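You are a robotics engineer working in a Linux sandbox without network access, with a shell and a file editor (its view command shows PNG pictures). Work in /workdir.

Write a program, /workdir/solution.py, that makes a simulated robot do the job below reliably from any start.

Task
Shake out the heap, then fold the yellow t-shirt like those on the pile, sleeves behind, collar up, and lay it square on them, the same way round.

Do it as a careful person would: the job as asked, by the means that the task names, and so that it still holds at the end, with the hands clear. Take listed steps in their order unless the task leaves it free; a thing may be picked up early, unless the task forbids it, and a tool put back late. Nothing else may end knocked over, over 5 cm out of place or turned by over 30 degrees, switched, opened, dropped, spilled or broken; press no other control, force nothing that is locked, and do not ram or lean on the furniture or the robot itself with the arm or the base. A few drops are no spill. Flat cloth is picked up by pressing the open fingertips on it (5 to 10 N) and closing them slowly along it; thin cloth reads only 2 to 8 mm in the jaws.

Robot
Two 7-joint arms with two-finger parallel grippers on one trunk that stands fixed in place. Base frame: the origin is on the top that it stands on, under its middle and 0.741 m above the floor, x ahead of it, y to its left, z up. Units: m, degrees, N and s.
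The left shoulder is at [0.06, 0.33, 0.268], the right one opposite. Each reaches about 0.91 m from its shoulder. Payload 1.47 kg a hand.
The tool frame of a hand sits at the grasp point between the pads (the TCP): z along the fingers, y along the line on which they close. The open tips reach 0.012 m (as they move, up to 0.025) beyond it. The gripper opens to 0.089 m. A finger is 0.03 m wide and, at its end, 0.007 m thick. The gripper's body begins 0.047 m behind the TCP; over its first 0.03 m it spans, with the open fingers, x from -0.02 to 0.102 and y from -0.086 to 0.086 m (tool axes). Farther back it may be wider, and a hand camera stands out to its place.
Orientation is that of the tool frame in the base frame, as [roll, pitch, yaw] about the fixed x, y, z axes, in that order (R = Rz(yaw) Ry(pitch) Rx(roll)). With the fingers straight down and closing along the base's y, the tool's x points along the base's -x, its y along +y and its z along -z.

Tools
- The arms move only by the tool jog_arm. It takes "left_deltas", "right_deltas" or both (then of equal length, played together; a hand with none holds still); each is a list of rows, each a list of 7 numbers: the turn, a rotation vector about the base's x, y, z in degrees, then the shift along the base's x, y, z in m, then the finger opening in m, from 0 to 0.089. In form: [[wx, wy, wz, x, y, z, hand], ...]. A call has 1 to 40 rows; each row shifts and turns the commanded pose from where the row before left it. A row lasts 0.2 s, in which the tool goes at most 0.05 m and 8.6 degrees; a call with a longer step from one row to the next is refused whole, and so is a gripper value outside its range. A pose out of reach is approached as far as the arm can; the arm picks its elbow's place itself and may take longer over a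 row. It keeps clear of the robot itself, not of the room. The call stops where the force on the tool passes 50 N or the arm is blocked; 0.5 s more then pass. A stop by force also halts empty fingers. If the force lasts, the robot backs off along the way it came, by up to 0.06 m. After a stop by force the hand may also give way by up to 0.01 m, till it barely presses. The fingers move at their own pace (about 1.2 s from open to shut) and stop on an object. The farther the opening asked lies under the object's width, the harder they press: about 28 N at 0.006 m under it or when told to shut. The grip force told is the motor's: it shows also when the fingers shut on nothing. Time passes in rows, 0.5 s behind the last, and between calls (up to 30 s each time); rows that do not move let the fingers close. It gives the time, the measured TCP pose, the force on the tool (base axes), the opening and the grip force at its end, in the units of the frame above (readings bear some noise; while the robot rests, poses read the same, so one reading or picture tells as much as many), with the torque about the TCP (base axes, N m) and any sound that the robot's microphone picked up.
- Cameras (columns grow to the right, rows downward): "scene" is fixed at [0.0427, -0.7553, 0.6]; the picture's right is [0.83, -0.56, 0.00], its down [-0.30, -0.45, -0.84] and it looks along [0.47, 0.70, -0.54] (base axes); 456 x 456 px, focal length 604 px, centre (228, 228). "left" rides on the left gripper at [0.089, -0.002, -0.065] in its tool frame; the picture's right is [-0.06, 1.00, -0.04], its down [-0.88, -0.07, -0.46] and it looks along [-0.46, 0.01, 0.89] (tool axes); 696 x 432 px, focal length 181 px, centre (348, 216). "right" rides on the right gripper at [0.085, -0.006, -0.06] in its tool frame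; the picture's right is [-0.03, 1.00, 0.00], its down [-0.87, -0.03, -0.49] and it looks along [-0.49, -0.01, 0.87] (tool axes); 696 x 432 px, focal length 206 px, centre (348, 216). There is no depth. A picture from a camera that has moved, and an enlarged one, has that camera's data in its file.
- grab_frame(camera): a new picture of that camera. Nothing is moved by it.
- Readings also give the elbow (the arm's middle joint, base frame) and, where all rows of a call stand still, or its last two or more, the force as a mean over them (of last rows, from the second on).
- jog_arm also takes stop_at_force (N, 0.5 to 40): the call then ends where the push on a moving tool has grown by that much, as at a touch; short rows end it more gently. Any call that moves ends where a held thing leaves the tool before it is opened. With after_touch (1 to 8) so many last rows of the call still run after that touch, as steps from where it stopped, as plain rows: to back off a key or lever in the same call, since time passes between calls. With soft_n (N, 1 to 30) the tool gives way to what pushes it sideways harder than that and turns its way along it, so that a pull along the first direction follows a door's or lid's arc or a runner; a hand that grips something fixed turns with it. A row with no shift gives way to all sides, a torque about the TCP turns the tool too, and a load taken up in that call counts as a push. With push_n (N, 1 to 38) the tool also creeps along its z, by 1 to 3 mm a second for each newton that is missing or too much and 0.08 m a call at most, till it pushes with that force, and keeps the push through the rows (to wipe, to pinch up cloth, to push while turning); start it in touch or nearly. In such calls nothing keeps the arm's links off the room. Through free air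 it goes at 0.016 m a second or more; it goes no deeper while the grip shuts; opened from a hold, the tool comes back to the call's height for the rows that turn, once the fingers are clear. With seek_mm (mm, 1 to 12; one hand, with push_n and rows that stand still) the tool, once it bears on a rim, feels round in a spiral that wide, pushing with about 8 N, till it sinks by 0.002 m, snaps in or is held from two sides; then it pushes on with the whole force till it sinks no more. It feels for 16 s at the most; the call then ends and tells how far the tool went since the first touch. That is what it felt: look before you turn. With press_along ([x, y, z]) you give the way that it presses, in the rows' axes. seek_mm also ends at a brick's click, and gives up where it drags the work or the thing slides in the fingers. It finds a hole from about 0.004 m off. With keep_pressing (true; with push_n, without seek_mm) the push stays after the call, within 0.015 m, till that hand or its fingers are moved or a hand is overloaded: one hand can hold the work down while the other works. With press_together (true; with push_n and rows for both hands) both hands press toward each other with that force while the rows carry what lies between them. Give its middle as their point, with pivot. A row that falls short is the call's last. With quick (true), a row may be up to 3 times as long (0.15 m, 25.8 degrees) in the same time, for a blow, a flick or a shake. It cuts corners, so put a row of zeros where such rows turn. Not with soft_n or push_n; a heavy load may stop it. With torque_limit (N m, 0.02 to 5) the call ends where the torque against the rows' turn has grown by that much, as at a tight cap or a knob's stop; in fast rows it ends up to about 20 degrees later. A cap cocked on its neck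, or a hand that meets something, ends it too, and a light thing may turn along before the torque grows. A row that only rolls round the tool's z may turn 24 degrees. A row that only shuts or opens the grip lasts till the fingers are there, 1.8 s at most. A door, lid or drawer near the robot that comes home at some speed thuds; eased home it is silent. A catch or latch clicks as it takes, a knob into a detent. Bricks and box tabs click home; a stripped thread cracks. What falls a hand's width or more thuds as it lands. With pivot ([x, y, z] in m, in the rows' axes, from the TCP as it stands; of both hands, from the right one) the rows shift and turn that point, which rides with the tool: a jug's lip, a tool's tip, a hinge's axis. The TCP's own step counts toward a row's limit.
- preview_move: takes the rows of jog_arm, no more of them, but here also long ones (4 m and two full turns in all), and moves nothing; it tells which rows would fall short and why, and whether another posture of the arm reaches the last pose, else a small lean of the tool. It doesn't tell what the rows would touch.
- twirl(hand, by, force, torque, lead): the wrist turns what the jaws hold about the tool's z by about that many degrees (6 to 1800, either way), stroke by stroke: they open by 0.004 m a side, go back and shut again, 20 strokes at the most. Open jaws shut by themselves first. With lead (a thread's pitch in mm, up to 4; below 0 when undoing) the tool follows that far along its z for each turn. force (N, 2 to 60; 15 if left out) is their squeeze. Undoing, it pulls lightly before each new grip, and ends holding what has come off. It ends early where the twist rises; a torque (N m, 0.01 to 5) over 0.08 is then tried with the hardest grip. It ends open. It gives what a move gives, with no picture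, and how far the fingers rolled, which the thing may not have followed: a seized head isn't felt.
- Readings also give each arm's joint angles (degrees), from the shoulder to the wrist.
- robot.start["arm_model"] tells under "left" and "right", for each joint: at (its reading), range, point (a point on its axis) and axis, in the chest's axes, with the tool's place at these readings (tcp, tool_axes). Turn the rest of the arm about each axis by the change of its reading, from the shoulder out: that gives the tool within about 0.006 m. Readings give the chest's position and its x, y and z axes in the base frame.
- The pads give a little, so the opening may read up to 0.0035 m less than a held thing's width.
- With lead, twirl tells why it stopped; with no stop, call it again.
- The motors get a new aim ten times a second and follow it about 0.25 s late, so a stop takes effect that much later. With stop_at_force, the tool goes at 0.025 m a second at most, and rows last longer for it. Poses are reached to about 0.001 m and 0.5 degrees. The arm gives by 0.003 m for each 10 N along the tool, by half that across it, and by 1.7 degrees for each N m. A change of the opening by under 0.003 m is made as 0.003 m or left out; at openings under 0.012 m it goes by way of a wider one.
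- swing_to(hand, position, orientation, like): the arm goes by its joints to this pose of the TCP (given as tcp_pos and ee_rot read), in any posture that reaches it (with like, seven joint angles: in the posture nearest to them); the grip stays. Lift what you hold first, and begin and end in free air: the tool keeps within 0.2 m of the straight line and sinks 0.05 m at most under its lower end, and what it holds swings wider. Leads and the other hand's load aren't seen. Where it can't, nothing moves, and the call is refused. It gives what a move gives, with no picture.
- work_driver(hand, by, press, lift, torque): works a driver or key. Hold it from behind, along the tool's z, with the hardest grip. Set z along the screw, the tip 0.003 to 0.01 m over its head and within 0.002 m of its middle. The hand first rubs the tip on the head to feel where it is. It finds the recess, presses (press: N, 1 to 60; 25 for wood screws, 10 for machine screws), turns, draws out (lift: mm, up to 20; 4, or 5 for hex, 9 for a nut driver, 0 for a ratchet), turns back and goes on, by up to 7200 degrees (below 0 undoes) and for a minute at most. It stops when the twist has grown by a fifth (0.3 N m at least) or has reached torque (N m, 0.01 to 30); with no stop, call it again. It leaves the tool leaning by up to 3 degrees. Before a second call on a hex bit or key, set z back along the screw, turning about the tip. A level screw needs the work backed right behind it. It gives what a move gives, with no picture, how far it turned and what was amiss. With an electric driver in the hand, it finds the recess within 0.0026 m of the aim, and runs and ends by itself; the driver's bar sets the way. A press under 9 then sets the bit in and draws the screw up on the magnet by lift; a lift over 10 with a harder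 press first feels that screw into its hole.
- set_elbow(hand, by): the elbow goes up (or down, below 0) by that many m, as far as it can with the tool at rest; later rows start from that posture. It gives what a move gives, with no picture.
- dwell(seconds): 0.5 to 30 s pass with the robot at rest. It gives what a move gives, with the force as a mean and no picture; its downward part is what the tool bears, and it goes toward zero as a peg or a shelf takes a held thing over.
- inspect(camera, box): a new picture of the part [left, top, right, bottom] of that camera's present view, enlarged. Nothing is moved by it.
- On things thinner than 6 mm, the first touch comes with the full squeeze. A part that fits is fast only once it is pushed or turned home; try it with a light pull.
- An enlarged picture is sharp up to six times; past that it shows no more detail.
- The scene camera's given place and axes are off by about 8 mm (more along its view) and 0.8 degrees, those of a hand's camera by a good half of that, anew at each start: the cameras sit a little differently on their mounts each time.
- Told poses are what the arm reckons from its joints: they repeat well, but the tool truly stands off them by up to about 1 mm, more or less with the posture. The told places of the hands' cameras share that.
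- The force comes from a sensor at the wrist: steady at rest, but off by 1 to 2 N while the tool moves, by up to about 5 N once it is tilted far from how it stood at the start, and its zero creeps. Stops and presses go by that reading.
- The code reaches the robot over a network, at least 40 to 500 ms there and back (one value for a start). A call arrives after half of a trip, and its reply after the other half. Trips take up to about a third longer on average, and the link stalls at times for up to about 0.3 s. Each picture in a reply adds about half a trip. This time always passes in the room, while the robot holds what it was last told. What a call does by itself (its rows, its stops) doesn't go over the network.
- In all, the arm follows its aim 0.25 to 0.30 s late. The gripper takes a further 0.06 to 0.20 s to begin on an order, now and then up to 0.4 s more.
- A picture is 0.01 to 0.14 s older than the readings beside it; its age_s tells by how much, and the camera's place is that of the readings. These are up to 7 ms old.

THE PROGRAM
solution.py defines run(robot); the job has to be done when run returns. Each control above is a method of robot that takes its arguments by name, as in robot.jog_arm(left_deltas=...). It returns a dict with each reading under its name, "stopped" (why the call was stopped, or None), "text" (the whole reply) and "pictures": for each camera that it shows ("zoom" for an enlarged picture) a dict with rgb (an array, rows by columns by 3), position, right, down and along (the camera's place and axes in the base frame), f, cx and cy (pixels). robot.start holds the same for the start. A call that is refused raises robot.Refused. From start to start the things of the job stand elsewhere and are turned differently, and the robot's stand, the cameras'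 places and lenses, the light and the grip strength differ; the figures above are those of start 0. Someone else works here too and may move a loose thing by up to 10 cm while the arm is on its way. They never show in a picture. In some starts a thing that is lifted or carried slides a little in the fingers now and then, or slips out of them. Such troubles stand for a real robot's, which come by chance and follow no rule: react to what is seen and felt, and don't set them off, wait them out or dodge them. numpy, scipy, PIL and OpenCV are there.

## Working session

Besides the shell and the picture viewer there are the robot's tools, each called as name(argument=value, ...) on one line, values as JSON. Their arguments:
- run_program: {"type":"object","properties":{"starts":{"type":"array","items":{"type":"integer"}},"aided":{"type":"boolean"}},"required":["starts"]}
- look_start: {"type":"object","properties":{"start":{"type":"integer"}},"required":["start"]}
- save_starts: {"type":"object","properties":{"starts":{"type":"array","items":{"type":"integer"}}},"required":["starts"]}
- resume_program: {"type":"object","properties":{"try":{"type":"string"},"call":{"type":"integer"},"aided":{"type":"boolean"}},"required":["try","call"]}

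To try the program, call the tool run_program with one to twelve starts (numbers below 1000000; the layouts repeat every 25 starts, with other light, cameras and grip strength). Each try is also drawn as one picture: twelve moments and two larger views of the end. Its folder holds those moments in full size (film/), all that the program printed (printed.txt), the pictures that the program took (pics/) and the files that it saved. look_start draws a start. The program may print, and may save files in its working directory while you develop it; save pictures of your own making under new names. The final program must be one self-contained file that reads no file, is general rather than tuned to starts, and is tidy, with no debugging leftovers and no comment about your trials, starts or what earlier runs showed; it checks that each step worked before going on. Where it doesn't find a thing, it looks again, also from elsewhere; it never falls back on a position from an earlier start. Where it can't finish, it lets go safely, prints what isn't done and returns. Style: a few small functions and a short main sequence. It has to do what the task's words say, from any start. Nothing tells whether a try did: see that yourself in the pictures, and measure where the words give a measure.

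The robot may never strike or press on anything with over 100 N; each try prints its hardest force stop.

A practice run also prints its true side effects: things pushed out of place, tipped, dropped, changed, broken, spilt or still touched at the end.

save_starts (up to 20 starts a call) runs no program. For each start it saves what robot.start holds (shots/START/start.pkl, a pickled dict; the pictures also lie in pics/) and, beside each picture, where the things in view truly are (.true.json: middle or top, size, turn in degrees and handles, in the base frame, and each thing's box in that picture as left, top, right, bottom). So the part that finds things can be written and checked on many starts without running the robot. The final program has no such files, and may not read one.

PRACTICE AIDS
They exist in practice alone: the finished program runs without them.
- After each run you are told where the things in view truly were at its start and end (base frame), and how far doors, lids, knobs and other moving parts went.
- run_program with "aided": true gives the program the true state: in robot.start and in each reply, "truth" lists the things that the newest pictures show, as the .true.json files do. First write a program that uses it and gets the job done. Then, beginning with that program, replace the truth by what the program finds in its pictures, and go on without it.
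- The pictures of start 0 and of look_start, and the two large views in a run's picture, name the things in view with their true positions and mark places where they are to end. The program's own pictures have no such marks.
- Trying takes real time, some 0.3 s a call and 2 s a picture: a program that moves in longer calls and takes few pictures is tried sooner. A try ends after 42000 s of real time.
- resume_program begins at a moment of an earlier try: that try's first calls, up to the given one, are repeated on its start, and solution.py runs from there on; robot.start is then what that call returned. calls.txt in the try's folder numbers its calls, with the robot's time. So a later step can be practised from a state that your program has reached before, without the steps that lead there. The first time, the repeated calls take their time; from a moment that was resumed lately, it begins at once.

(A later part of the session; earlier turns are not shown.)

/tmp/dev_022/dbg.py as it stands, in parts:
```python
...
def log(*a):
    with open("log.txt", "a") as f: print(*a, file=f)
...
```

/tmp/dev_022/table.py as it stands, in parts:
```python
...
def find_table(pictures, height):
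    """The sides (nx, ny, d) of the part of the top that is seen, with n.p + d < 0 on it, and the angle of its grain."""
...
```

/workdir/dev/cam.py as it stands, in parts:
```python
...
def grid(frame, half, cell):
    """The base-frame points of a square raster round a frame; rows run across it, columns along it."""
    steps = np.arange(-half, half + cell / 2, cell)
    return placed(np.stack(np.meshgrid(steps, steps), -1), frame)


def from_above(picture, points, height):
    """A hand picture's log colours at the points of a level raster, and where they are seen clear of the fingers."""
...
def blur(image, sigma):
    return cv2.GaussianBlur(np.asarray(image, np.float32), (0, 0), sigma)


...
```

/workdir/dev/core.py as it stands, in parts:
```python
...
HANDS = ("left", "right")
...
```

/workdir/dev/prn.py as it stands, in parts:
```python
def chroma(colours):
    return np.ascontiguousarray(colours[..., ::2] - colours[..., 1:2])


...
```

```bash
cd /workdir/dev && cat job.py stub.py dbg.py mk.sh o.py e.py
```

```text
# ---------------------------------------------------------------- ways of two hands

# Points of the shirt: along it from the hem, across it from its middle, and above the table.
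HALF_OUTLINE = np.array([[0, 0], [0, .08], [0, .16], [.09, .16], [.18, .16], [.26, .16], [.26, .195], [.33, .2],
                         [.39, .16], [.435, .055], [.425, 0]])
OUTLINE = np.vstack([HALF_OUTLINE, HALF_OUTLINE[-2:0:-1] * [1, -1]])
HEM_GRIP = np.array([0.014, 0.149])
CREASE = np.array([[0.022, FOLDS[0], 0.155], [0.402, FOLDS[1], 0.185]])
MIDDLE_SPAN = 0.134
LIFTING = np.array([[0.21, 0, 0.006], [0.21, 0, 0.15], [0.21, 0, 0.29]])
STACKING = np.array([[-0.135, 0, 0.235], [-0.105, 0, 0.19], [0.06, 0, 0.045], [0.088, 0, 0.025]])
LAYING = np.array([[0.47, 0, 0.46], [0.38, 0, 0.4], [0.05, 0, 0.045], [0.01, 0, 0.008]])
SHORT_LAYING = np.array([[0.36, 0, 0.36], [0.3, 0, 0.29], [0.05, 0, 0.045], [0.01, 0, 0.012]])


def between(middles, line, span):
    """Both hands' fingertips, a span apart round these middles; line is the bearing from right to left."""
    half = at_height(np.asarray(span)[..., None] / 2 * unit(line), 0)
    return {"left": middles + half, "right": middles - half}


def abreast(path, frames, sign, span):
    """Both hands beside a path given in a frame; with sign 1 the left hand is on the frame's left."""
    return between(placed(path, frames), frames[..., 2:] + 90 * sign, span)


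def on_both_sides(point, frames, sign):
    return abreast([[point[0], 0, 0]], frames, sign, 2 * point[1])


def side_fold(frames, side):
    """The paths on which the ends of a crease are raised till the side hangs free, and laid down on top of it."""
    swing = np.array([[0, 0, 0], [0, -0.3, 0.47], [0, -0.95, 1], [0, -0.42, 0.5], [0, -0.09, 0.16], [0, 0.01, 0.06]])
    return [placed(([along, across, 0] + up * swing) * [1, side, 1], frames) for along, across, up in CREASE]


def joined(*paths):
    """Two-hand paths, linked by moves in which the line between the hands turns without the arms crossing."""
    whole = paths[0]
    for path in paths[1:]:
        ends = [(p["left"][k], p["right"][k]) for p, k in ((whole, -1), (path, 0))]
        link = np.linspace(*[[*(a + b) / 2, 90 + wrap(bearing(a - b) - 90), norm(a - b)] for a, b in ends], 6)[1:-1]
        link = between(link[:, :3], link[:, 3], link[:, 4])
        whole = {hand: np.vstack([whole[hand], link[hand], path[hand]]) for hand in HANDS}
    return whole


def posed(paths):
    """Poses for two paths: jaws closing square to the line between the hands, unless they would not be level."""
    line = paths["left"] - paths["right"]
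    options = []
    for hand in HANDS:
        out, lean = azimuth(hand, paths[hand]), lean_for(hand, paths[hand][0])
        options.append([])
        for turn in range(0, 360, 15):
            roll = np.unwrap(wrap(bearing(line) + turn - out), period=360)
            cost = unit(turn)[1] ** 2 + (lean * unit(roll[0])[1] / 6) ** 2 + (np.abs(roll).max() / 165) ** 12
            options[-1].append((cost, np.c_[paths[hand], out + roll, 0 * out, 0 * out]))

    def cost_of(left, right):
        gap = np.min([norm(left[1][:, :2] + a * unit(left[1][:, 3]) - right[1][:, :2] - b * unit(right[1][:, 3]))
                      for a, b in ((0, 0.09), (0.09, 0), (0.09, 0.09))])
        return left[0] + right[0] + 100 * max(0.115 - gap, 0)

    best = min(itertools.product(*options), key=lambda both: cost_of(*both))
    return {hand: option[1] for hand, option in zip(HANDS, best)}


def part(ways, which):
    return {hand: way[which] for hand, way in ways.items()}


def best_place(bench, laying, sign, span, afterwards):
    """The frame at which a hanging sheet is best laid down, given what is to be done with it there, and its cost."""
    frames = np.stack(np.meshgrid(np.arange(0.1, 0.66, 0.015), np.arange(-0.5, 0.5, 0.015), np.arange(-180, 180, 7.5)), -1)
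    frames = frames[bench.free(frames[..., :2]) > 0.12]
    frames[:, :2] -= 0.22 * unit(frames[:, 2])
    free = bench.free(placed(np.vstack([OUTLINE * [laying[0, 0] / LAYING[0, 0], 1], [[0, span / 2], [0, -span / 2]]]), frames)).min(-1)
    roomy = np.argsort(-free)[:4000]
    frames, free = frames[roomy], free[roomy]
    cost = strain(abreast(laying, frames, sign, span), pinch=False)
    cost += afterwards(frames) + (np.maximum(0.025 - free, 0) / (0.03 if afterwards is to_fold else 0.06)) ** 2
    return frames[cost.argmin()], cost.min()


def to_open(frames):
    return strain(on_both_sides([0.29, 0.17], frames, -1))


def to_change_hands(frames):
    return sum(strain(on_both_sides(HEM_GRIP, frames, sign)) for sign in (1, -1))


def to_fold(frames):
    sides = [np.min([strain(dict(zip(hands, side_fold(frames, side)))) for hands in (HANDS, HANDS[::-1])], 0)
             for side in (1, -1)]
    return sum(sides) + 2 * strain(abreast(LIFTING, frames, -1, MIDDLE_SPAN))


# ---------------------------------------------------------------- the job

def grip(arms, bench, ways, opening, inward):
    """Pinches the cloth where the ways begin; a hand that comes up empty tries again farther in."""
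    poses = {hand: way[0] + [0, 0, 0.003, 0, 0, 0] for hand, way in ways.items()}
    for _ in range(3):
        if arms.pinch(poses, opening):
            return
        for hand, pose in poses.items():
            pose[:2] += (not arms.holds([hand])) * 0.008 * unit(bearing(inward - pose[:2]))
        arms.release(poses)
    raise Failed("the fingers do not get hold of the cloth")


def stretch(arms, most):
    """Draws the hands apart till the cloth between them is taut; returns their span."""
    def span_and_pull():
        line = arms.pose("left")[:3] - arms.pose("right")[:3]
        pull = np.subtract(arms.reading["right_wrist_force"], arms.reading["left_wrist_force"]) / 2
        return norm(line), line / norm(line), pull @ line / norm(line)

    arms.shift(HANDS, [0, 0, 0], 3)
    span, line, slack = span_and_pull()
    pull = slack
    while span < most and pull - slack < 0.7:
        arms.jog({hand: [np.r_[0, 0, 0, sign * (0.03 if span < 0.32 else 0.013) * line]] + [np.zeros(6)] * 3 for hand, sign in zip(HANDS, (1, -1))})
        if not arms.holds(HANDS):
            raise Failed("the shirt slipped")
        span, line, pull = span_and_pull()
    return span


def shake(arms):
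    arms.jog(dict.fromkeys(HANDS, [[0, 0, 0, 0, 0, up] for up in (-0.07, 0, 0.07, 0) * 2]), quick=True)


def shake_and_lay(arms, bench, picks, inward, frame, sign, most=0.0):
    """Lifts the shirt by two points, shakes it and draws it down onto the table so that it trails along the frame."""
    span = norm(picks["left"][0] - picks["right"][0])

    def way(wide):
        paths = joined({hand: tip + [[0, 0, 0], [0, 0, 0.15]] for hand, tip in picks.items()},
                       between(at_height([bench.middle], 0.52), 90, span),
                       abreast(SHORT_LAYING if most else LAYING, frame, sign, span))
        poses = posed({hand: path + [0, 0, bench.z] for hand, path in paths.items()})
        apart = (paths["left"] - paths["right"]) * (wide / span - 1) / 2
        poses["left"][:, :3] += apart
        poses["right"][:, :3] -= apart
        return poses

    grip(arms, bench, way(span), 0.04 if most else 0.032, inward)
    arms.carry(part(way(span), np.s_[1:7]), 0.045)
    ways = way(stretch(arms, most) if most else span)
    shake(arms)
    arms.carry(part(ways, np.s_[7:12]))
    arms.shift(HANDS, [0, 0, 0], 3)
    arms.carry(part(ways, np.s_[12:]))
    arms.release(HANDS)


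def put_down(arms, bench):
    """Lets go of the shirt; if it hangs from a hand, after drawing it down along the middle of the table."""
    for hand, other in (HANDS, HANDS[::-1]):
        if arms.holds([hand]):
            arms.release([other])
            path = at_height(bench.middle, bench.z) + [[0, 0, 0.55], [0.13, 0, 0.5], [-0.15, 0, 0.03]]
            ways = {hand: path, other: at_height(BASE[other] + [0.3, 0.7 * BASE[other][1]], 0.4) + 0 * path}
            arms.move({h: np.c_[way, azimuth(h, way), np.zeros((3, 2))] for h, way in ways.items()})
    arms.release(HANDS)


def spread_out(arms, bench):
    """Shakes the shirt out till it lies flat on its front where it can be folded; returns its frame."""
    shirt = bench.look(arms)
    if shirt.hem is None:
        picks, _ = shared_out(at_height(shirt.corners, 0)[:, None])
        frame, cost = best_place(bench, SHORT_LAYING, -1, 0.42, to_open)
        note("open", frame, cost)
        return shake_and_lay(arms, bench, picks, shirt.middle, frame, -1, most=0.46)
    if shirt.flat and shirt.face_up and to_fold(shirt.hem) < 4:
        return shirt.hem
    picks = {sign: on_both_sides(HEM_GRIP, shirt.hem, sign) for sign in (1, -1)}
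    sign, laid, afterwards = -1 if shirt.face_up else 1, -1, to_fold
    if shirt.face_up is None or strain(picks[sign]) > 1:
        sign, laid, afterwards = min(picks, key=lambda s: strain(picks[s])), 1, to_change_hands
    frame, cost = best_place(bench, LAYING, laid, 2 * HEM_GRIP[1], afterwards)
    note("hem", frame, sign, laid, cost)
    shake_and_lay(arms, bench, picks[sign], shirt.middle, frame, laid)


def fold_side(arms, bench, frame, side):
    paths, _ = shared_out([path + [0, 0, bench.z] for path in side_fold(frame, side)])
    ways = posed(paths)
    grip(arms, bench, ways, 0.03, placed([0.22, 0], frame))
    arms.carry(part(ways, np.s_[1:]), 0.03)
    arms.release(HANDS)


def side_by_side(paths):
    """Poses for hands that are close together: turned alike, and leaning apart."""
    line = bearing(paths["left"] - paths["right"])
    heading = min(line, line + 180, key=lambda h: max(np.abs(wrap(h - azimuth(*way))).max() for way in paths.items()))
    left = np.c_[paths["left"], heading, -10 * unit(line)]
    return {"left": left, "right": np.c_[paths["right"], heading, tilt_for("left", left) + 20 * unit(line)]}


def lay_on_pile(arms, bench, strip):
    """Lifts the strip by its middle, so that it hangs doubled, and lays it on the pile, collar first."""
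    pile = bench.pile + [0, 0, 180]
    ways = side_by_side(joined(abreast(LIFTING + [0, 0, bench.z], strip, -1, MIDDLE_SPAN),
                               abreast(STACKING + [0, 0, bench.pile_z], pile, 1, MIDDLE_SPAN)))
    for way in ways.values():
        way[-2:, 4:] -= PITCH * unit(pile[2])
    grip(arms, bench, ways, 0.07, placed([0.21, 0], strip))
    note([arms.reading[h + "_width"] for h in HANDS])
    arms.carry(part(ways, np.s_[1:3]), 0.03)
    snap(arms, "hang", strip)
    arms.carry(part(ways, np.s_[3:8]), 0.03)
    arms.shift(HANDS, [0, 0, 0], 3)
    arms.carry(part(ways, np.s_[8:]), 0.03)
    arms.release(HANDS)


def run(robot):
    arms = Arms(robot)
    bench = Bench(arms)
    for _ in range(5):
        try:
            frame = spread_out(arms, bench)
            if frame is not None:
                for side in (1, -1):
                    fold_side(arms, bench, frame, side)
                    q = local(bench.look(arms).box, frame)
                note("strip", q)
                frame = np.r_[placed([0, q[:, 1].mean()], frame), frame[2]]
                lay_on_pile(arms, bench, frame)
                final(arms, bench)
                return
        except Failed as why:
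            print(why)
            put_down(arms, bench)
            bench.look(arms)
            return

from types import SimpleNamespace
LAY = pickle.load(open("/workdir/dev/layouts.pkl", "rb"))
V = START // 25 % 6
PITCH = 25 * (V >= 3)
FOLDS = [(0.08, 0.076), (0.086, 0.066), (0.076, 0.066)][V % 3]
def note(*a):
    a = [np.round(x, 3).tolist() if isinstance(x, (np.ndarray, np.floating, float)) else x for x in a]
    print(*a); log(*a)
SURVEY = {"left": np.r_[0.39, 0.23, 0.55, -17, 22 * unit(-17)], "right": np.r_[0.41, -0.26, 0.55, 11, 24 * unit(11)]}
PARKED = {h: np.r_[BASE[h] + [0.3, 0.4 * BASE[h][1]], 0.4, 0, 0, 0] for h in HANDS}
def shirt_of(r):
    T = [t for t in r.get("truth") or [] if "neck" in t]
    return T[0] if T else None
def snap(A, name, F):
    A.shift(HANDS, [0, 0, 0], 3)
    P = {}
    mid = (A.pose("left")[:2] + A.pose("right")[:2]) / 2
    for h in HANDS:
        r = A.robot.grab_frame(camera=h)
        P[h, "full"] = r["pictures"][h]
        P[h] = close_up(A.robot, h, r["pictures"][h], mid, 0.17)
    T = shirt_of(r)
    P["scene"] = A.robot.grab_frame(camera="scene")["pictures"]["scene"]
    keep(name, (P, T, {h: A.pose(h) for h in HANDS}))
    if T: note(name, local(np.array(T["own_corners"][:2] + [T["neck"]]), np.r_[mid, F[2]]), [c[2] for c in T["own_corners"][:2]])
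def final(A, B):
    A.opening.update(dict.fromkeys(HANDS, OPEN))
    A.travel({"left": SURVEY["left"], "right": np.r_[B.pile[:2] + [0.12, -0.33], 0.22, 95, 35 * unit(105)]})
    P = {}
    for h in HANDS:
        r = A.robot.grab_frame(camera=h)
        P[h] = close_up(A.robot, h, r["pictures"][h], B.pile[:2], 0.19)
        cv2.imwrite("v_end%s.png" % h, P[h]["rgb"][..., ::-1])
    T = shirt_of(r)
    keep("end", (P, T))
    if T: note("end", local(np.array(T["own_corners"] + [T["neck"]]), B.pile), local(np.array(T["corners"]), B.pile), T["top_z"], T["lies_open"])

class Bench:
    def __init__(self, A=None, n=None):
        l = LAY[START % 25 if n is None else n]
        self.sides, self.pile, self.count = l["sides"], np.array(l["pile"]), 0
        G = grid([0.4, -0.1, 0], 0.4, 0.01).reshape(-1, 2)
        self.middle = G[(self.free(G) - 0.3 * norm(G - [0.4, 0])).argmax()]
        if A is None: return
        A.travel(SURVEY)
        T = shirt_of(A.robot.grab_frame(camera="right"))
        self.z = T["own_corners"][2][2] - 0.001; self.pile_z = self.z + 0.033
        P = {}
        for h in HANDS:
            r = A.robot.grab_frame(camera=h)
            P[h] = close_up(A.robot, h, r["pictures"][h], self.pile[:2], 0.17)
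        keep("info", (self.z, r["truth"], P))
    def free(self, P):
        q = np.abs(local(P, self.pile)) - [.115, .095]
        return np.min([-(P @ self.sides[:, :2].T + self.sides[:, 2]).max(-1), off_robot(P), norm(np.maximum(q, 0)) + np.minimum(q.max(-1), 0)], 0)
    def look(self, A):
        A.opening.update(dict.fromkeys(HANDS, OPEN))
        A.travel(SURVEY)
        P = {}
        for h in HANDS:
            r = A.robot.grab_frame(camera=h)
            T = shirt_of(r)
            P[h, "full"] = r["pictures"][h]
            P[h] = close_up(A.robot, h, r["pictures"][h], np.array([0.42, -0.12]), 0.36)
            P[h, "tight"] = close_up(A.robot, h, r["pictures"][h], np.array(T["centre"][:2]), 0.28)
        name = "s%d" % self.count; self.count += 1
        keep(name, (P, T)); log(name, T)
        cv2.imwrite("v_%s.png" % name, P["right"]["rgb"][..., ::-1])
        C = np.array(T["own_corners"])[:, :2]; mid = C[:2].mean(0); c = np.array(T["centre"][:2])
        S = SimpleNamespace(box=np.array(T['corners']), hem=None, corners=C[2:], middle=c, flat=T["lies_open"] > 0.87, face_up=None)
        if T["lies_open"] > 0.5 and norm(C[0] - C[1]) > 0.27:
            a = bearing(c - mid); a += wrap(2 * (bearing(C[0] - C[1]) + 90 - a)) / 2
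            if S.flat: a = bearing(np.array(T["neck"][:2]) - mid)
            S.hem = np.r_[mid - 0.009 * unit(a), a]
            if T["lies_open"] > 0.72: S.face_up = local(C[0], S.hem)[1] > 0
        note(name, T["lies_open"], S.hem, S.face_up)
        return S


import os, pickle, time
START = int(os.getcwd().split("start")[-1].split("_")[0]) if "start" in os.getcwd() else -1
DATA = {}
def log(*a):
    with open("log.txt", "a") as f: print(*a, file=f)
_jog = Arms.jog
def jog(self, rows, **o):
    t = time.time()
    ok = _jog(self, rows, **o)
    r = self.reading
    log("jog", len(next(iter(rows.values()))), o, "%.0fs t=%.1f" % (time.time() - t, r["t"]), *[(h[0], np.round(self.pose(h), 3).tolist(), r[h + "_wrist_force"], r[h + "_width"], [int(j) for j in r[h + "_joint angles"]]) for h in rows])
    if not ok:
        m = "STOP t=%.1f %s %s" % (r["t"], r["stopped"], [l[:160] for l in r["text"].split("\n") if "reach" in l])
        log(m); print(m)
    return ok
Arms.jog = jog
def keep(name, value):
    DATA[name] = value
    pickle.dump(DATA, open("d.pkl", "wb"))
#!/bin/bash
cd /workdir/dev; cat $(for f in "$@"; do echo $f.py; done) > ../solution.py; python3 -c "import sys; sys.path.insert(0,'/workdir'); import solution"
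# o.py out cols half cell run:name[:hand] ... ortho views round the shirt
import sys,pickle
for f in ['core','cam']: exec(open(f'/workdir/dev/{f}.py').read())
out,cols,half,cell=sys.argv[1],int(sys.argv[2]),float(sys.argv[3]),float(sys.argv[4])
ims=[]; C={}
for a in sys.argv[5:]:
    run,name,*hand=a.split(':')
    if run not in C: C={run:pickle.load(open(f'/workdir/runs/{run}/d.pkl','rb'))}
    D=C[run]
    if name not in D: continue
    P,T=D[name][:2]; T0=T
    hem=np.array(T0['own_corners'][:2])[:,:2].mean(0); ang=bearing(np.array(T0['neck'][:2])-hem)
    if name=='end': ang=bearing(hem-T['centre'][:2])
    F=np.r_[T['centre'][:2],ang-90]
    G=grid(F,half,cell)[::-1]
    h=hand[0] if hand else 'right'
    c,seen=from_above(P.get((h,'tight'),P[h]),G,0.005)
    im=np.clip(np.exp(c)-12,0,255).astype(np.uint8)[...,::-1].copy()
    for p in T['own_corners']+[T['neck']]:
        q=local(np.array(p),F); cv2.circle(im,(int((q[0]+half)/cell),int((half-q[1])/cell)),2,(0,0,255),-1)
    for k in np.arange(-half,half,0.05): cv2.line(im,(int((k+half)/cell),0),(int((k+half)/cell),5),(0,0,0)); cv2.line(im,(0,int((k+half)/cell)),(5,int((k+half)/cell)),(0,0,0))
    cv2.putText(im,a+' %.2f'%T['lies_open'],(8,20),0,0.45,(255,255,255)); ims.append(im)
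while len(ims)%cols: ims.append(0*ims[0])
cv2.imwrite(out,np.vstack([np.hstack(ims[k:k+cols]) for k in range(0,len(ims),cols)]))
# e.py run... : hang + ortho end views with the pile's outline
import pickle,sys
for f in ['core','cam']: exec(open(f'/workdir/dev/{f}.py').read())
L=pickle.load(open('/workdir/dev/layouts.pkl','rb'))
rows=[]
for r in sys.argv[1:]:
    D=pickle.load(open(f'/workdir/runs/{r}/d.pkl','rb')); l=L[int(r.split('start')[1])%25]; ims=[]
    ims.append(cv2.resize(D['hang'][0]['scene']['rgb'][...,::-1],(401,401)) if 'hang' in D else np.zeros((401,401,3),np.uint8))
    if 'end' not in D: continue
    for h in HANDS:
        c,_=from_above(D['end'][0][h],grid(np.array(l['pile'])-[0,0,90],0.16,0.0008)[::-1],l['z']+0.055)
        im=np.clip(np.exp(c)-12,0,255).astype(np.uint8)[...,::-1].copy()
        cv2.rectangle(im,(200-118,200-143),(200+118,200+143),(255,0,0),1); ims.append(im)
    ims.append(cv2.resize(D['end'][0]['right']['rgb'][...,::-1],(646,401)))
    rows.append(np.hstack(ims)); cv2.putText(rows[-1],r,(5,15),0,0.5,(255,255,255))
cv2.imwrite('/tmp/a.png',np.vstack(rows))
```

```bash
cd /workdir && python3 - <<'E'
import pickle,numpy as np,cv2
rows=[]
for r in ['027_start300','027_start328','027_start366','027_start394']:
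    D=pickle.load(open(f'runs/{r}/d.pkl','rb'))
    print(r,list(D))
    P,T=D['s0']
    rows.append(np.hstack([P['left','full']['rgb'],P['right','full']['rgb']]))
cv2.imwrite('/tmp/a.png',np.vstack(rows)[...,::-1])
E
cat dev/t6.py; df -h /workdir | tail -1; du -sh runs
```

```text
027_start300 ['info', 's0', 's1', 's2', 's3', 's4', 's5', 'hang', 'end']
027_start328 ['info', 's0', 's1', 's2', 's3', 's4', 's5', 'hang', 'end']
027_start366 ['info', 's0', 's1', 's2', 's3', 's4', 's5', 'hang', 'end']
027_start394 ['info', 's0', 's1', 's2', 's3', 's4', 's5', 'hang', 'end']
import glob,pickle,time
for f in ['core','cam','table','prn']: exec(open(f'/workdir/dev/{f}.py').read())
PRINT_SIZE=0.092
np.set_printoptions(suppress=True,precision=1,linewidth=200)
L=pickle.load(open('/workdir/dev/layouts.pkl','rb'))
out={}
for d in sorted(glob.glob('/workdir/runs/022_*')):
    n=int(d.split('start')[1]); l=L[n%25]; D=pickle.load(open(d+'/d.pkl','rb'))
    cal,z,_=D['cal']; cal=cal+[(h,D['s0'][0][h]) for h in HANDS]
    t=time.time(); R=[]
    for h,p in cal:
        F,s=find_print(p,z+0.031,l['pile'],0.1); R.append((h,{k:v for k,v in p.items() if k!='rgb'},F,s))
    print(n,'%.1fs'%(time.time()-t),[(h[0],*(1000*local(F,np.array(l['pile']))).round().astype(int).tolist(),round(float(wrap(2*(F[2]-l['pile'][2]))/2),1),round(s,2)) for h,p,F,s in R])
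    out[n]=(R,z)
pickle.dump(out,open('/tmp/cal.pkl','wb'))
/dev/vda        252G  4.1G   78G   6% /
2.6G	runs
```

View /tmp/a.png

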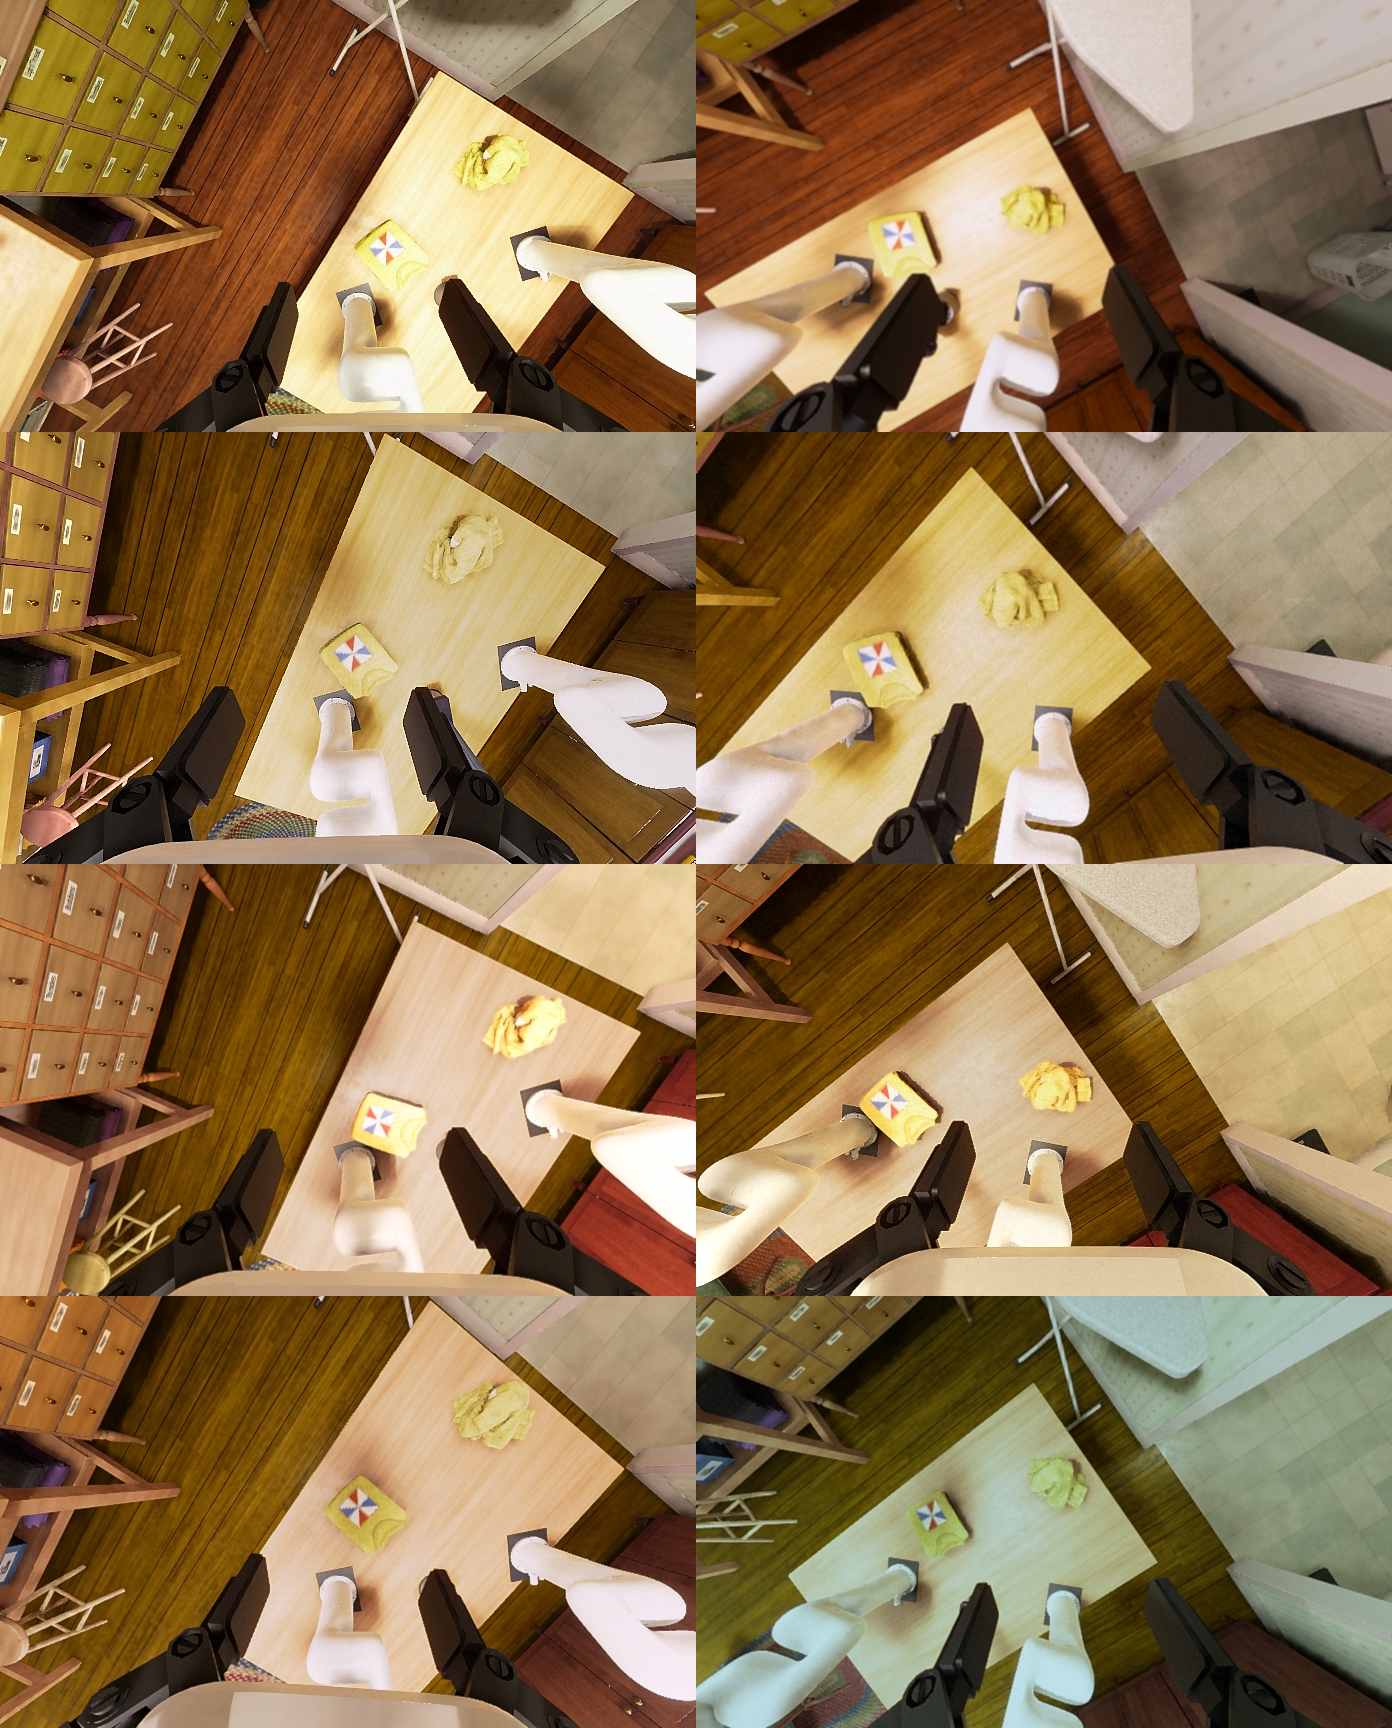

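```bash
cd /workdir && python3 - <<'E'
import pickle,numpy as np,cv2
rows=[]
D=pickle.load(open(f'runs/027_start328/d.pkl','rb'))
for s in ['s0','s1','s3','s5']:
    P,T=D[s]
    rows.append(np.hstack([P['left']['rgb'],P['right']['rgb']]))
cv2.imwrite('/tmp/a.png',np.vstack(rows)[...,::-1])
E
```

```text
(no output)
```

View /tmp/a.png

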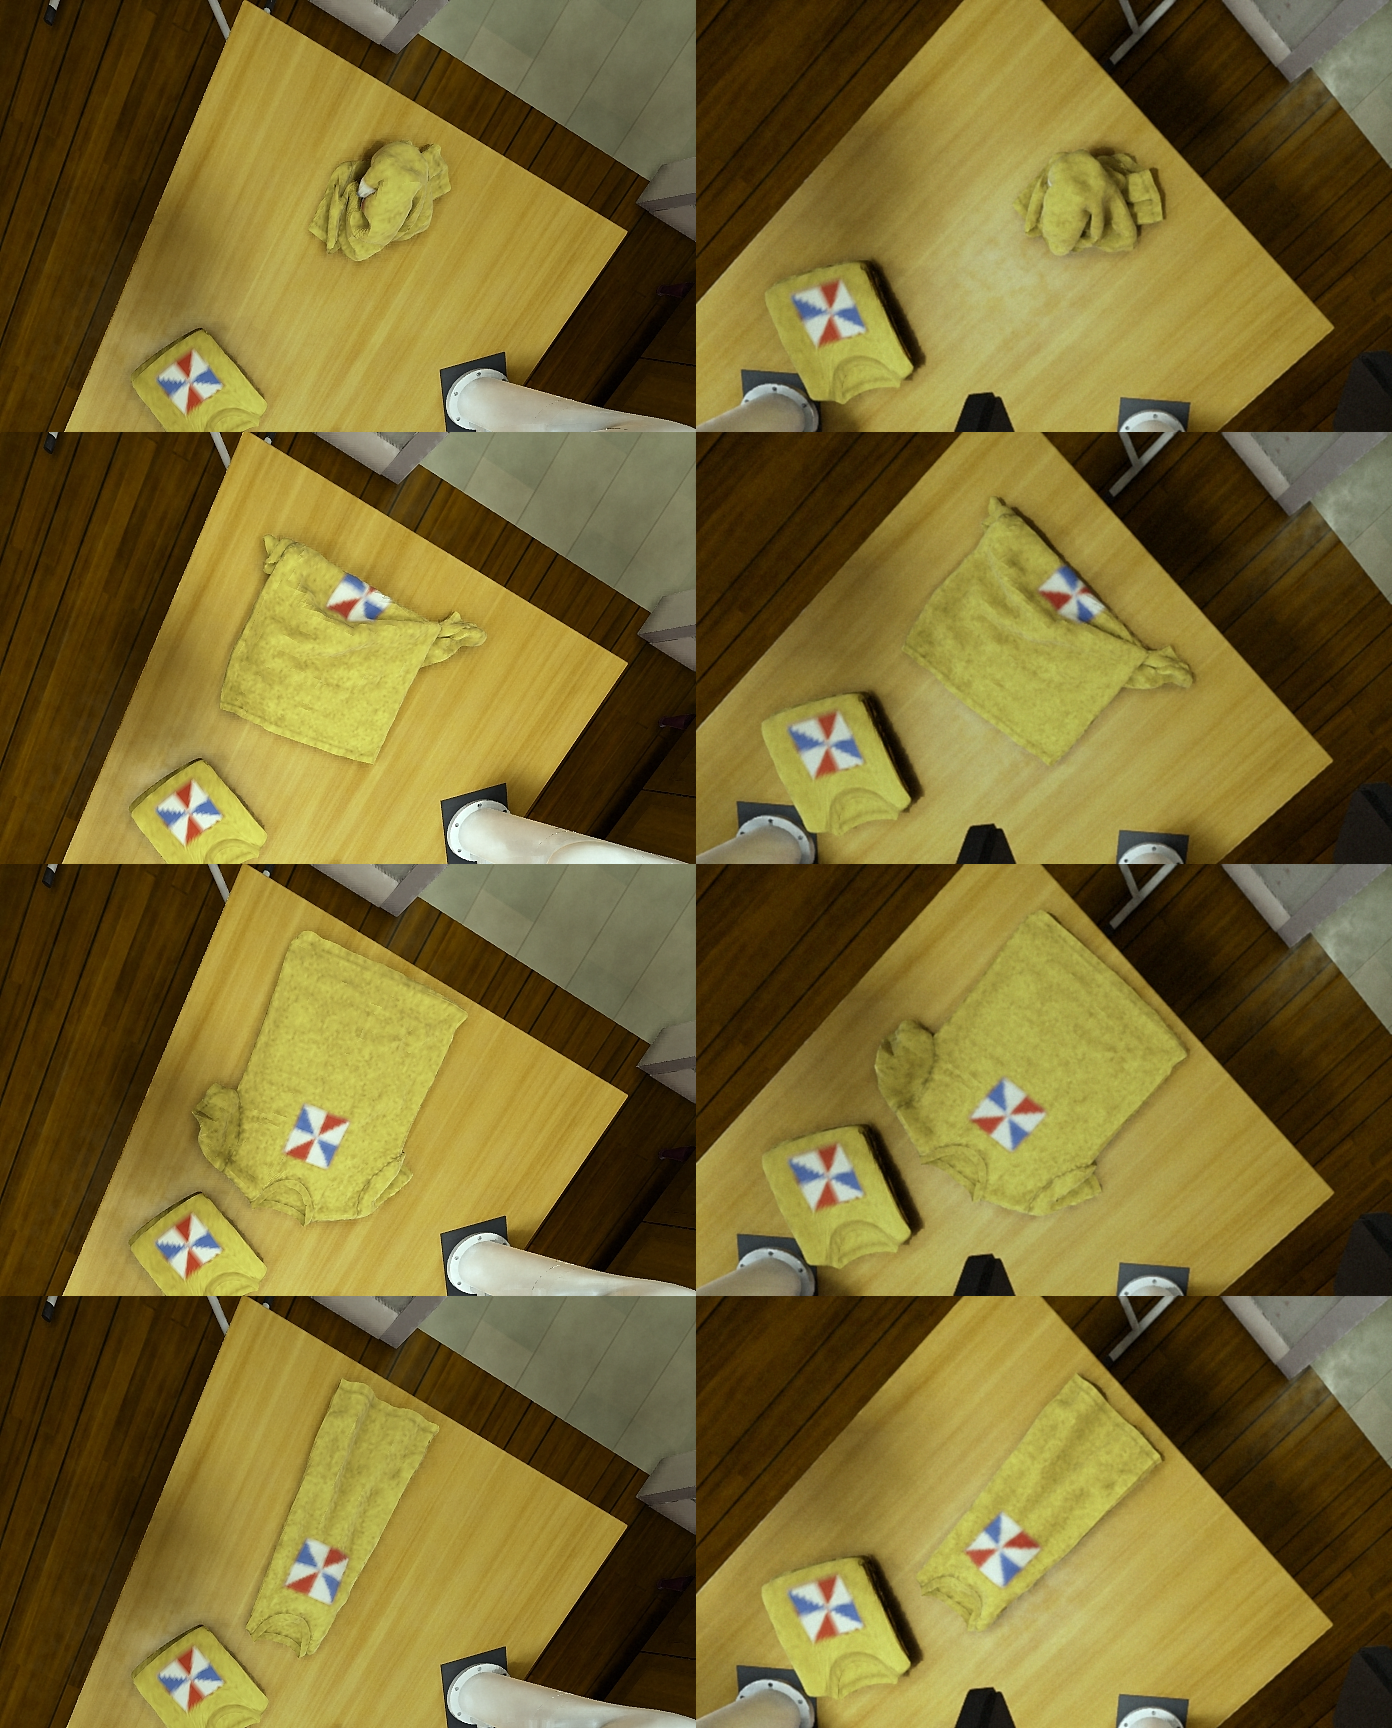

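```bash
cd /workdir && cat > dev/mkset.py <<'E'
import pickle,glob,numpy as np,os
L=pickle.load(open('/workdir/dev/layouts.pkl','rb'))
os.makedirs('/tmp/set',exist_ok=True)
for d in sorted(glob.glob('/workdir/runs/02[237]_*')):
    n=int(d.split('start')[1]); l=L[n%25]; D=pickle.load(open(d+'/d.pkl','rb'))
    for k in D:
        if k[0]=='s' and k[1:].isdigit():
            P,T=D[k]
            pickle.dump(dict(P=P,T=T,pile=np.array(l['pile']),sides=l['sides'],z=l['z']),open('/tmp/set/%s_%d_%s.pkl'%(d.split('/')[-1][:3],n,k),'wb'))
    print(d,[k for k in D], [k for k in D['s0'][0]])
for d in sorted(glob.glob('/workdir/runs/01[12]_*')):
    n=int(d.split('start')[1]); l=L[n%25]; D=pickle.load(open(d+'/d.pkl','rb'))
    P={}
    for h in ('left','right'):
        for a,b in (('surveyz',h),('survey',(h,'full')),('heapz',(h,'tight')),('pilez',(h,'pile'))):
            if (a,h) in D: P[b]=D[a,h]
    T=[t for t in D['truth'] if 'neck' in t][0]
    pickle.dump(dict(P=P,T=T,pile=np.array(l['pile']),sides=l['sides'],z=l['z']),open('/tmp/set/%s_%d_s0.pkl'%(d.split('/')[-1][:3],n),'wb'))
print(list(D), list(P))
E
python3 dev/mkset.py; ls /tmp/set | wc -l
```

```text
/workdir/runs/022_start200 ['cal', 's0', 's1', 's2', 's3', 's4', 's5'] [('left', 'full'), 'left', ('left', 'tight'), ('right', 'full'), 'right', ('right', 'tight')]
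/workdir/runs/022_start203 ['cal', 's0', 's1', 's2', 's3', 's4', 's5'] [('left', 'full'), 'left', ('left', 'tight'), ('right', 'full'), 'right', ('right', 'tight')]
/workdir/runs/022_start204 ['cal', 's0', 's1', 's2', 's3', 's4', 's5'] [('left', 'full'), 'left', ('left', 'tight'), ('right', 'full'), 'right', ('right', 'tight')]
/workdir/runs/022_start217 ['cal', 's0', 's1', 's2', 's3', 's4', 's5'] [('left', 'full'), 'left', ('left', 'tight'), ('right', 'full'), 'right', ('right', 'tight')]
/workdir/runs/022_start218 ['cal', 's0', 's1', 's2', 's3', 's4', 's5', 's6', 's7', 'hang', 'trial', 'over', 'half', 's8', 'end'] [('left', 'full'), 'left', ('left', 'tight'), ('right', 'full'), 'right', ('right', 'tight')]
/workdir/runs/022_start219 ['cal', 's0', 's1', 's2', 's3', 's4', 's5', 'hang', 'trial', 'over', 'half', 's6', 'end'] [('left', 'full'), 'left', ('left', 'tight'), ('right', 'full'), 'right', ('right', 'tight')]
/workdir/runs/023_start225 ['info', 's0', 's1', 's2', 's3', 's4', 's5', 's6'] [('left', 'full'), 'left', ('left', 'tight'), ('right', 'full'), 'right', ('right', 'tight')]
/workdir/runs/023_start228 ['info', 's0', 's1', 's2', 's3', 's4', 's5', 's6'] [('left', 'full'), 'left', ('left', 'tight'), ('right', 'full'), 'right', ('right', 'tight')]
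/workdir/runs/023_start244 ['info', 's0', 's1', 's2', 's3', 's4', 's5', 'over', 'end'] [('left', 'full'), 'left', ('left', 'tight'), ('right', 'full'), 'right', ('right', 'tight')]
/workdir/runs/023_start250 ['info', 's0', 's1', 's2', 's3', 's4', 's5', 's6', 's7'] [('left', 'full'), 'left', ('left', 'tight'), ('right', 'full'), 'right', ('right', 'tight')]
/workdir/runs/023_start267 ['info', 's0', 's1', 's2', 's3', 's4', 's5', 's6', 'over', 'end'] [('left', 'full'), 'left', ('left', 'tight'), ('right', 'full'), 'right', ('right', 'tight')]
/workdir/runs/023_start269 ['info', 's0', 's1', 's2', 's3', 's4', 's5', 's6', 's7'] [('left', 'full'), 'left', ('left', 'tight'), ('right', 'full'), 'right', ('right', 'tight')]
/workdir/runs/027_start300 ['info', 's0', 's1', 's2', 's3', 's4', 's5', 'hang', 'end'] [('left', 'full'), 'left', ('left', 'tight'), ('right', 'full'), 'right', ('right', 'tight')]
/workdir/runs/027_start328 ['info', 's0', 's1', 's2', 's3', 's4', 's5', 'hang', 'end'] [('left', 'full'), 'left', ('left', 'tight'), ('right', 'full'), 'right', ('right', 'tight')]
/workdir/runs/027_start366 ['info', 's0', 's1', 's2', 's3', 's4', 's5', 'hang', 'end'] [('left', 'full'), 'left', ('left', 'tight'), ('right', 'full'), 'right', ('right', 'tight')]
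/workdir/runs/027_start394 ['info', 's0', 's1', 's2', 's3', 's4', 's5', 'hang', 'end'] [('left', 'full'), 'left', ('left', 'tight'), ('right', 'full'), 'right', ('right', 'tight')]
/workdir/runs/027_start402 ['info', 's0', 's1', 's2', 's3', 's4', 's5', 'hang', 'end'] [('left', 'full'), 'left', ('left', 'tight'), ('right', 'full'), 'right', ('right', 'tight')]
/workdir/runs/027_start431 ['info', 's0', 's1', 's2', 's3', 's4', 's5', 'hang', 'end'] [('left', 'full'), 'left', ('left', 'tight'), ('right', 'full'), 'right', ('right', 'tight')]
['truth', 'start', ('survey', 'left'), ('surveyz', 'left'), ('survey', 'right'), ('surveyz', 'right'), ('pile', 'left'), ('pilez', 'left'), ('pile', 'right'), ('pilez', 'right'), ('heap', 'left'), ('heapz', 'left'), ('heap', 'right'), ('heapz', 'right')] ['left', ('left', 'full'), ('left', 'tight'), ('left', 'pile'), 'right', ('right', 'full'), ('right', 'tight'), ('right', 'pile')]
143
```

```bash
cd /workdir && cat > dev/t7.py <<'E'
import glob,pickle,time,sys
for f in ['core','cam','table','prn']: exec(open(f'/workdir/dev/{f}.py').read())
rows=[]
for a in sys.argv[1:]:
    n,h=a.split(':')
    S=pickle.load(open(f'/tmp/set/{n}.pkl','rb')); P=S['P']
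    sides,grain=find_table([P[k,'full'] for k in HANDS],S['z'])
    G=grid([*S['T']['centre'][:2],grain],0.3,0.0015)
    c,seen=from_above(P[h,'tight'],G,S['z']+0.003)
    def sh(x,r): 
        x=x-np.median(x[seen]); return cv2.cvtColor(np.clip(128+128*x/r,0,255).astype(np.uint8),cv2.COLOR_GRAY2BGR)
    light=c[...,:2].mean(-1)
    l=cv2.GaussianBlur(light,(0,0),1.2); dx=np.gradient(l,axis=1)
    tex=np.log(blur(np.abs(dx-blur(dx,6)),2)+3e-4)
    ch=blur(chroma(c),1)
    rows.append(np.hstack([np.clip(np.exp(c)-12,0,255).astype(np.uint8)[...,::-1],sh(ch[...,0],0.12),sh(ch[...,1],0.5),sh(tex,1.5)]))
cv2.imwrite('/tmp/a.png',np.vstack(rows))
E
python3 dev/t7.py 022_218_s3:right 022_218_s3:left 022_204_s3:right 022_217_s3:right 022_219_s3:right
```

```text
(no output)
```

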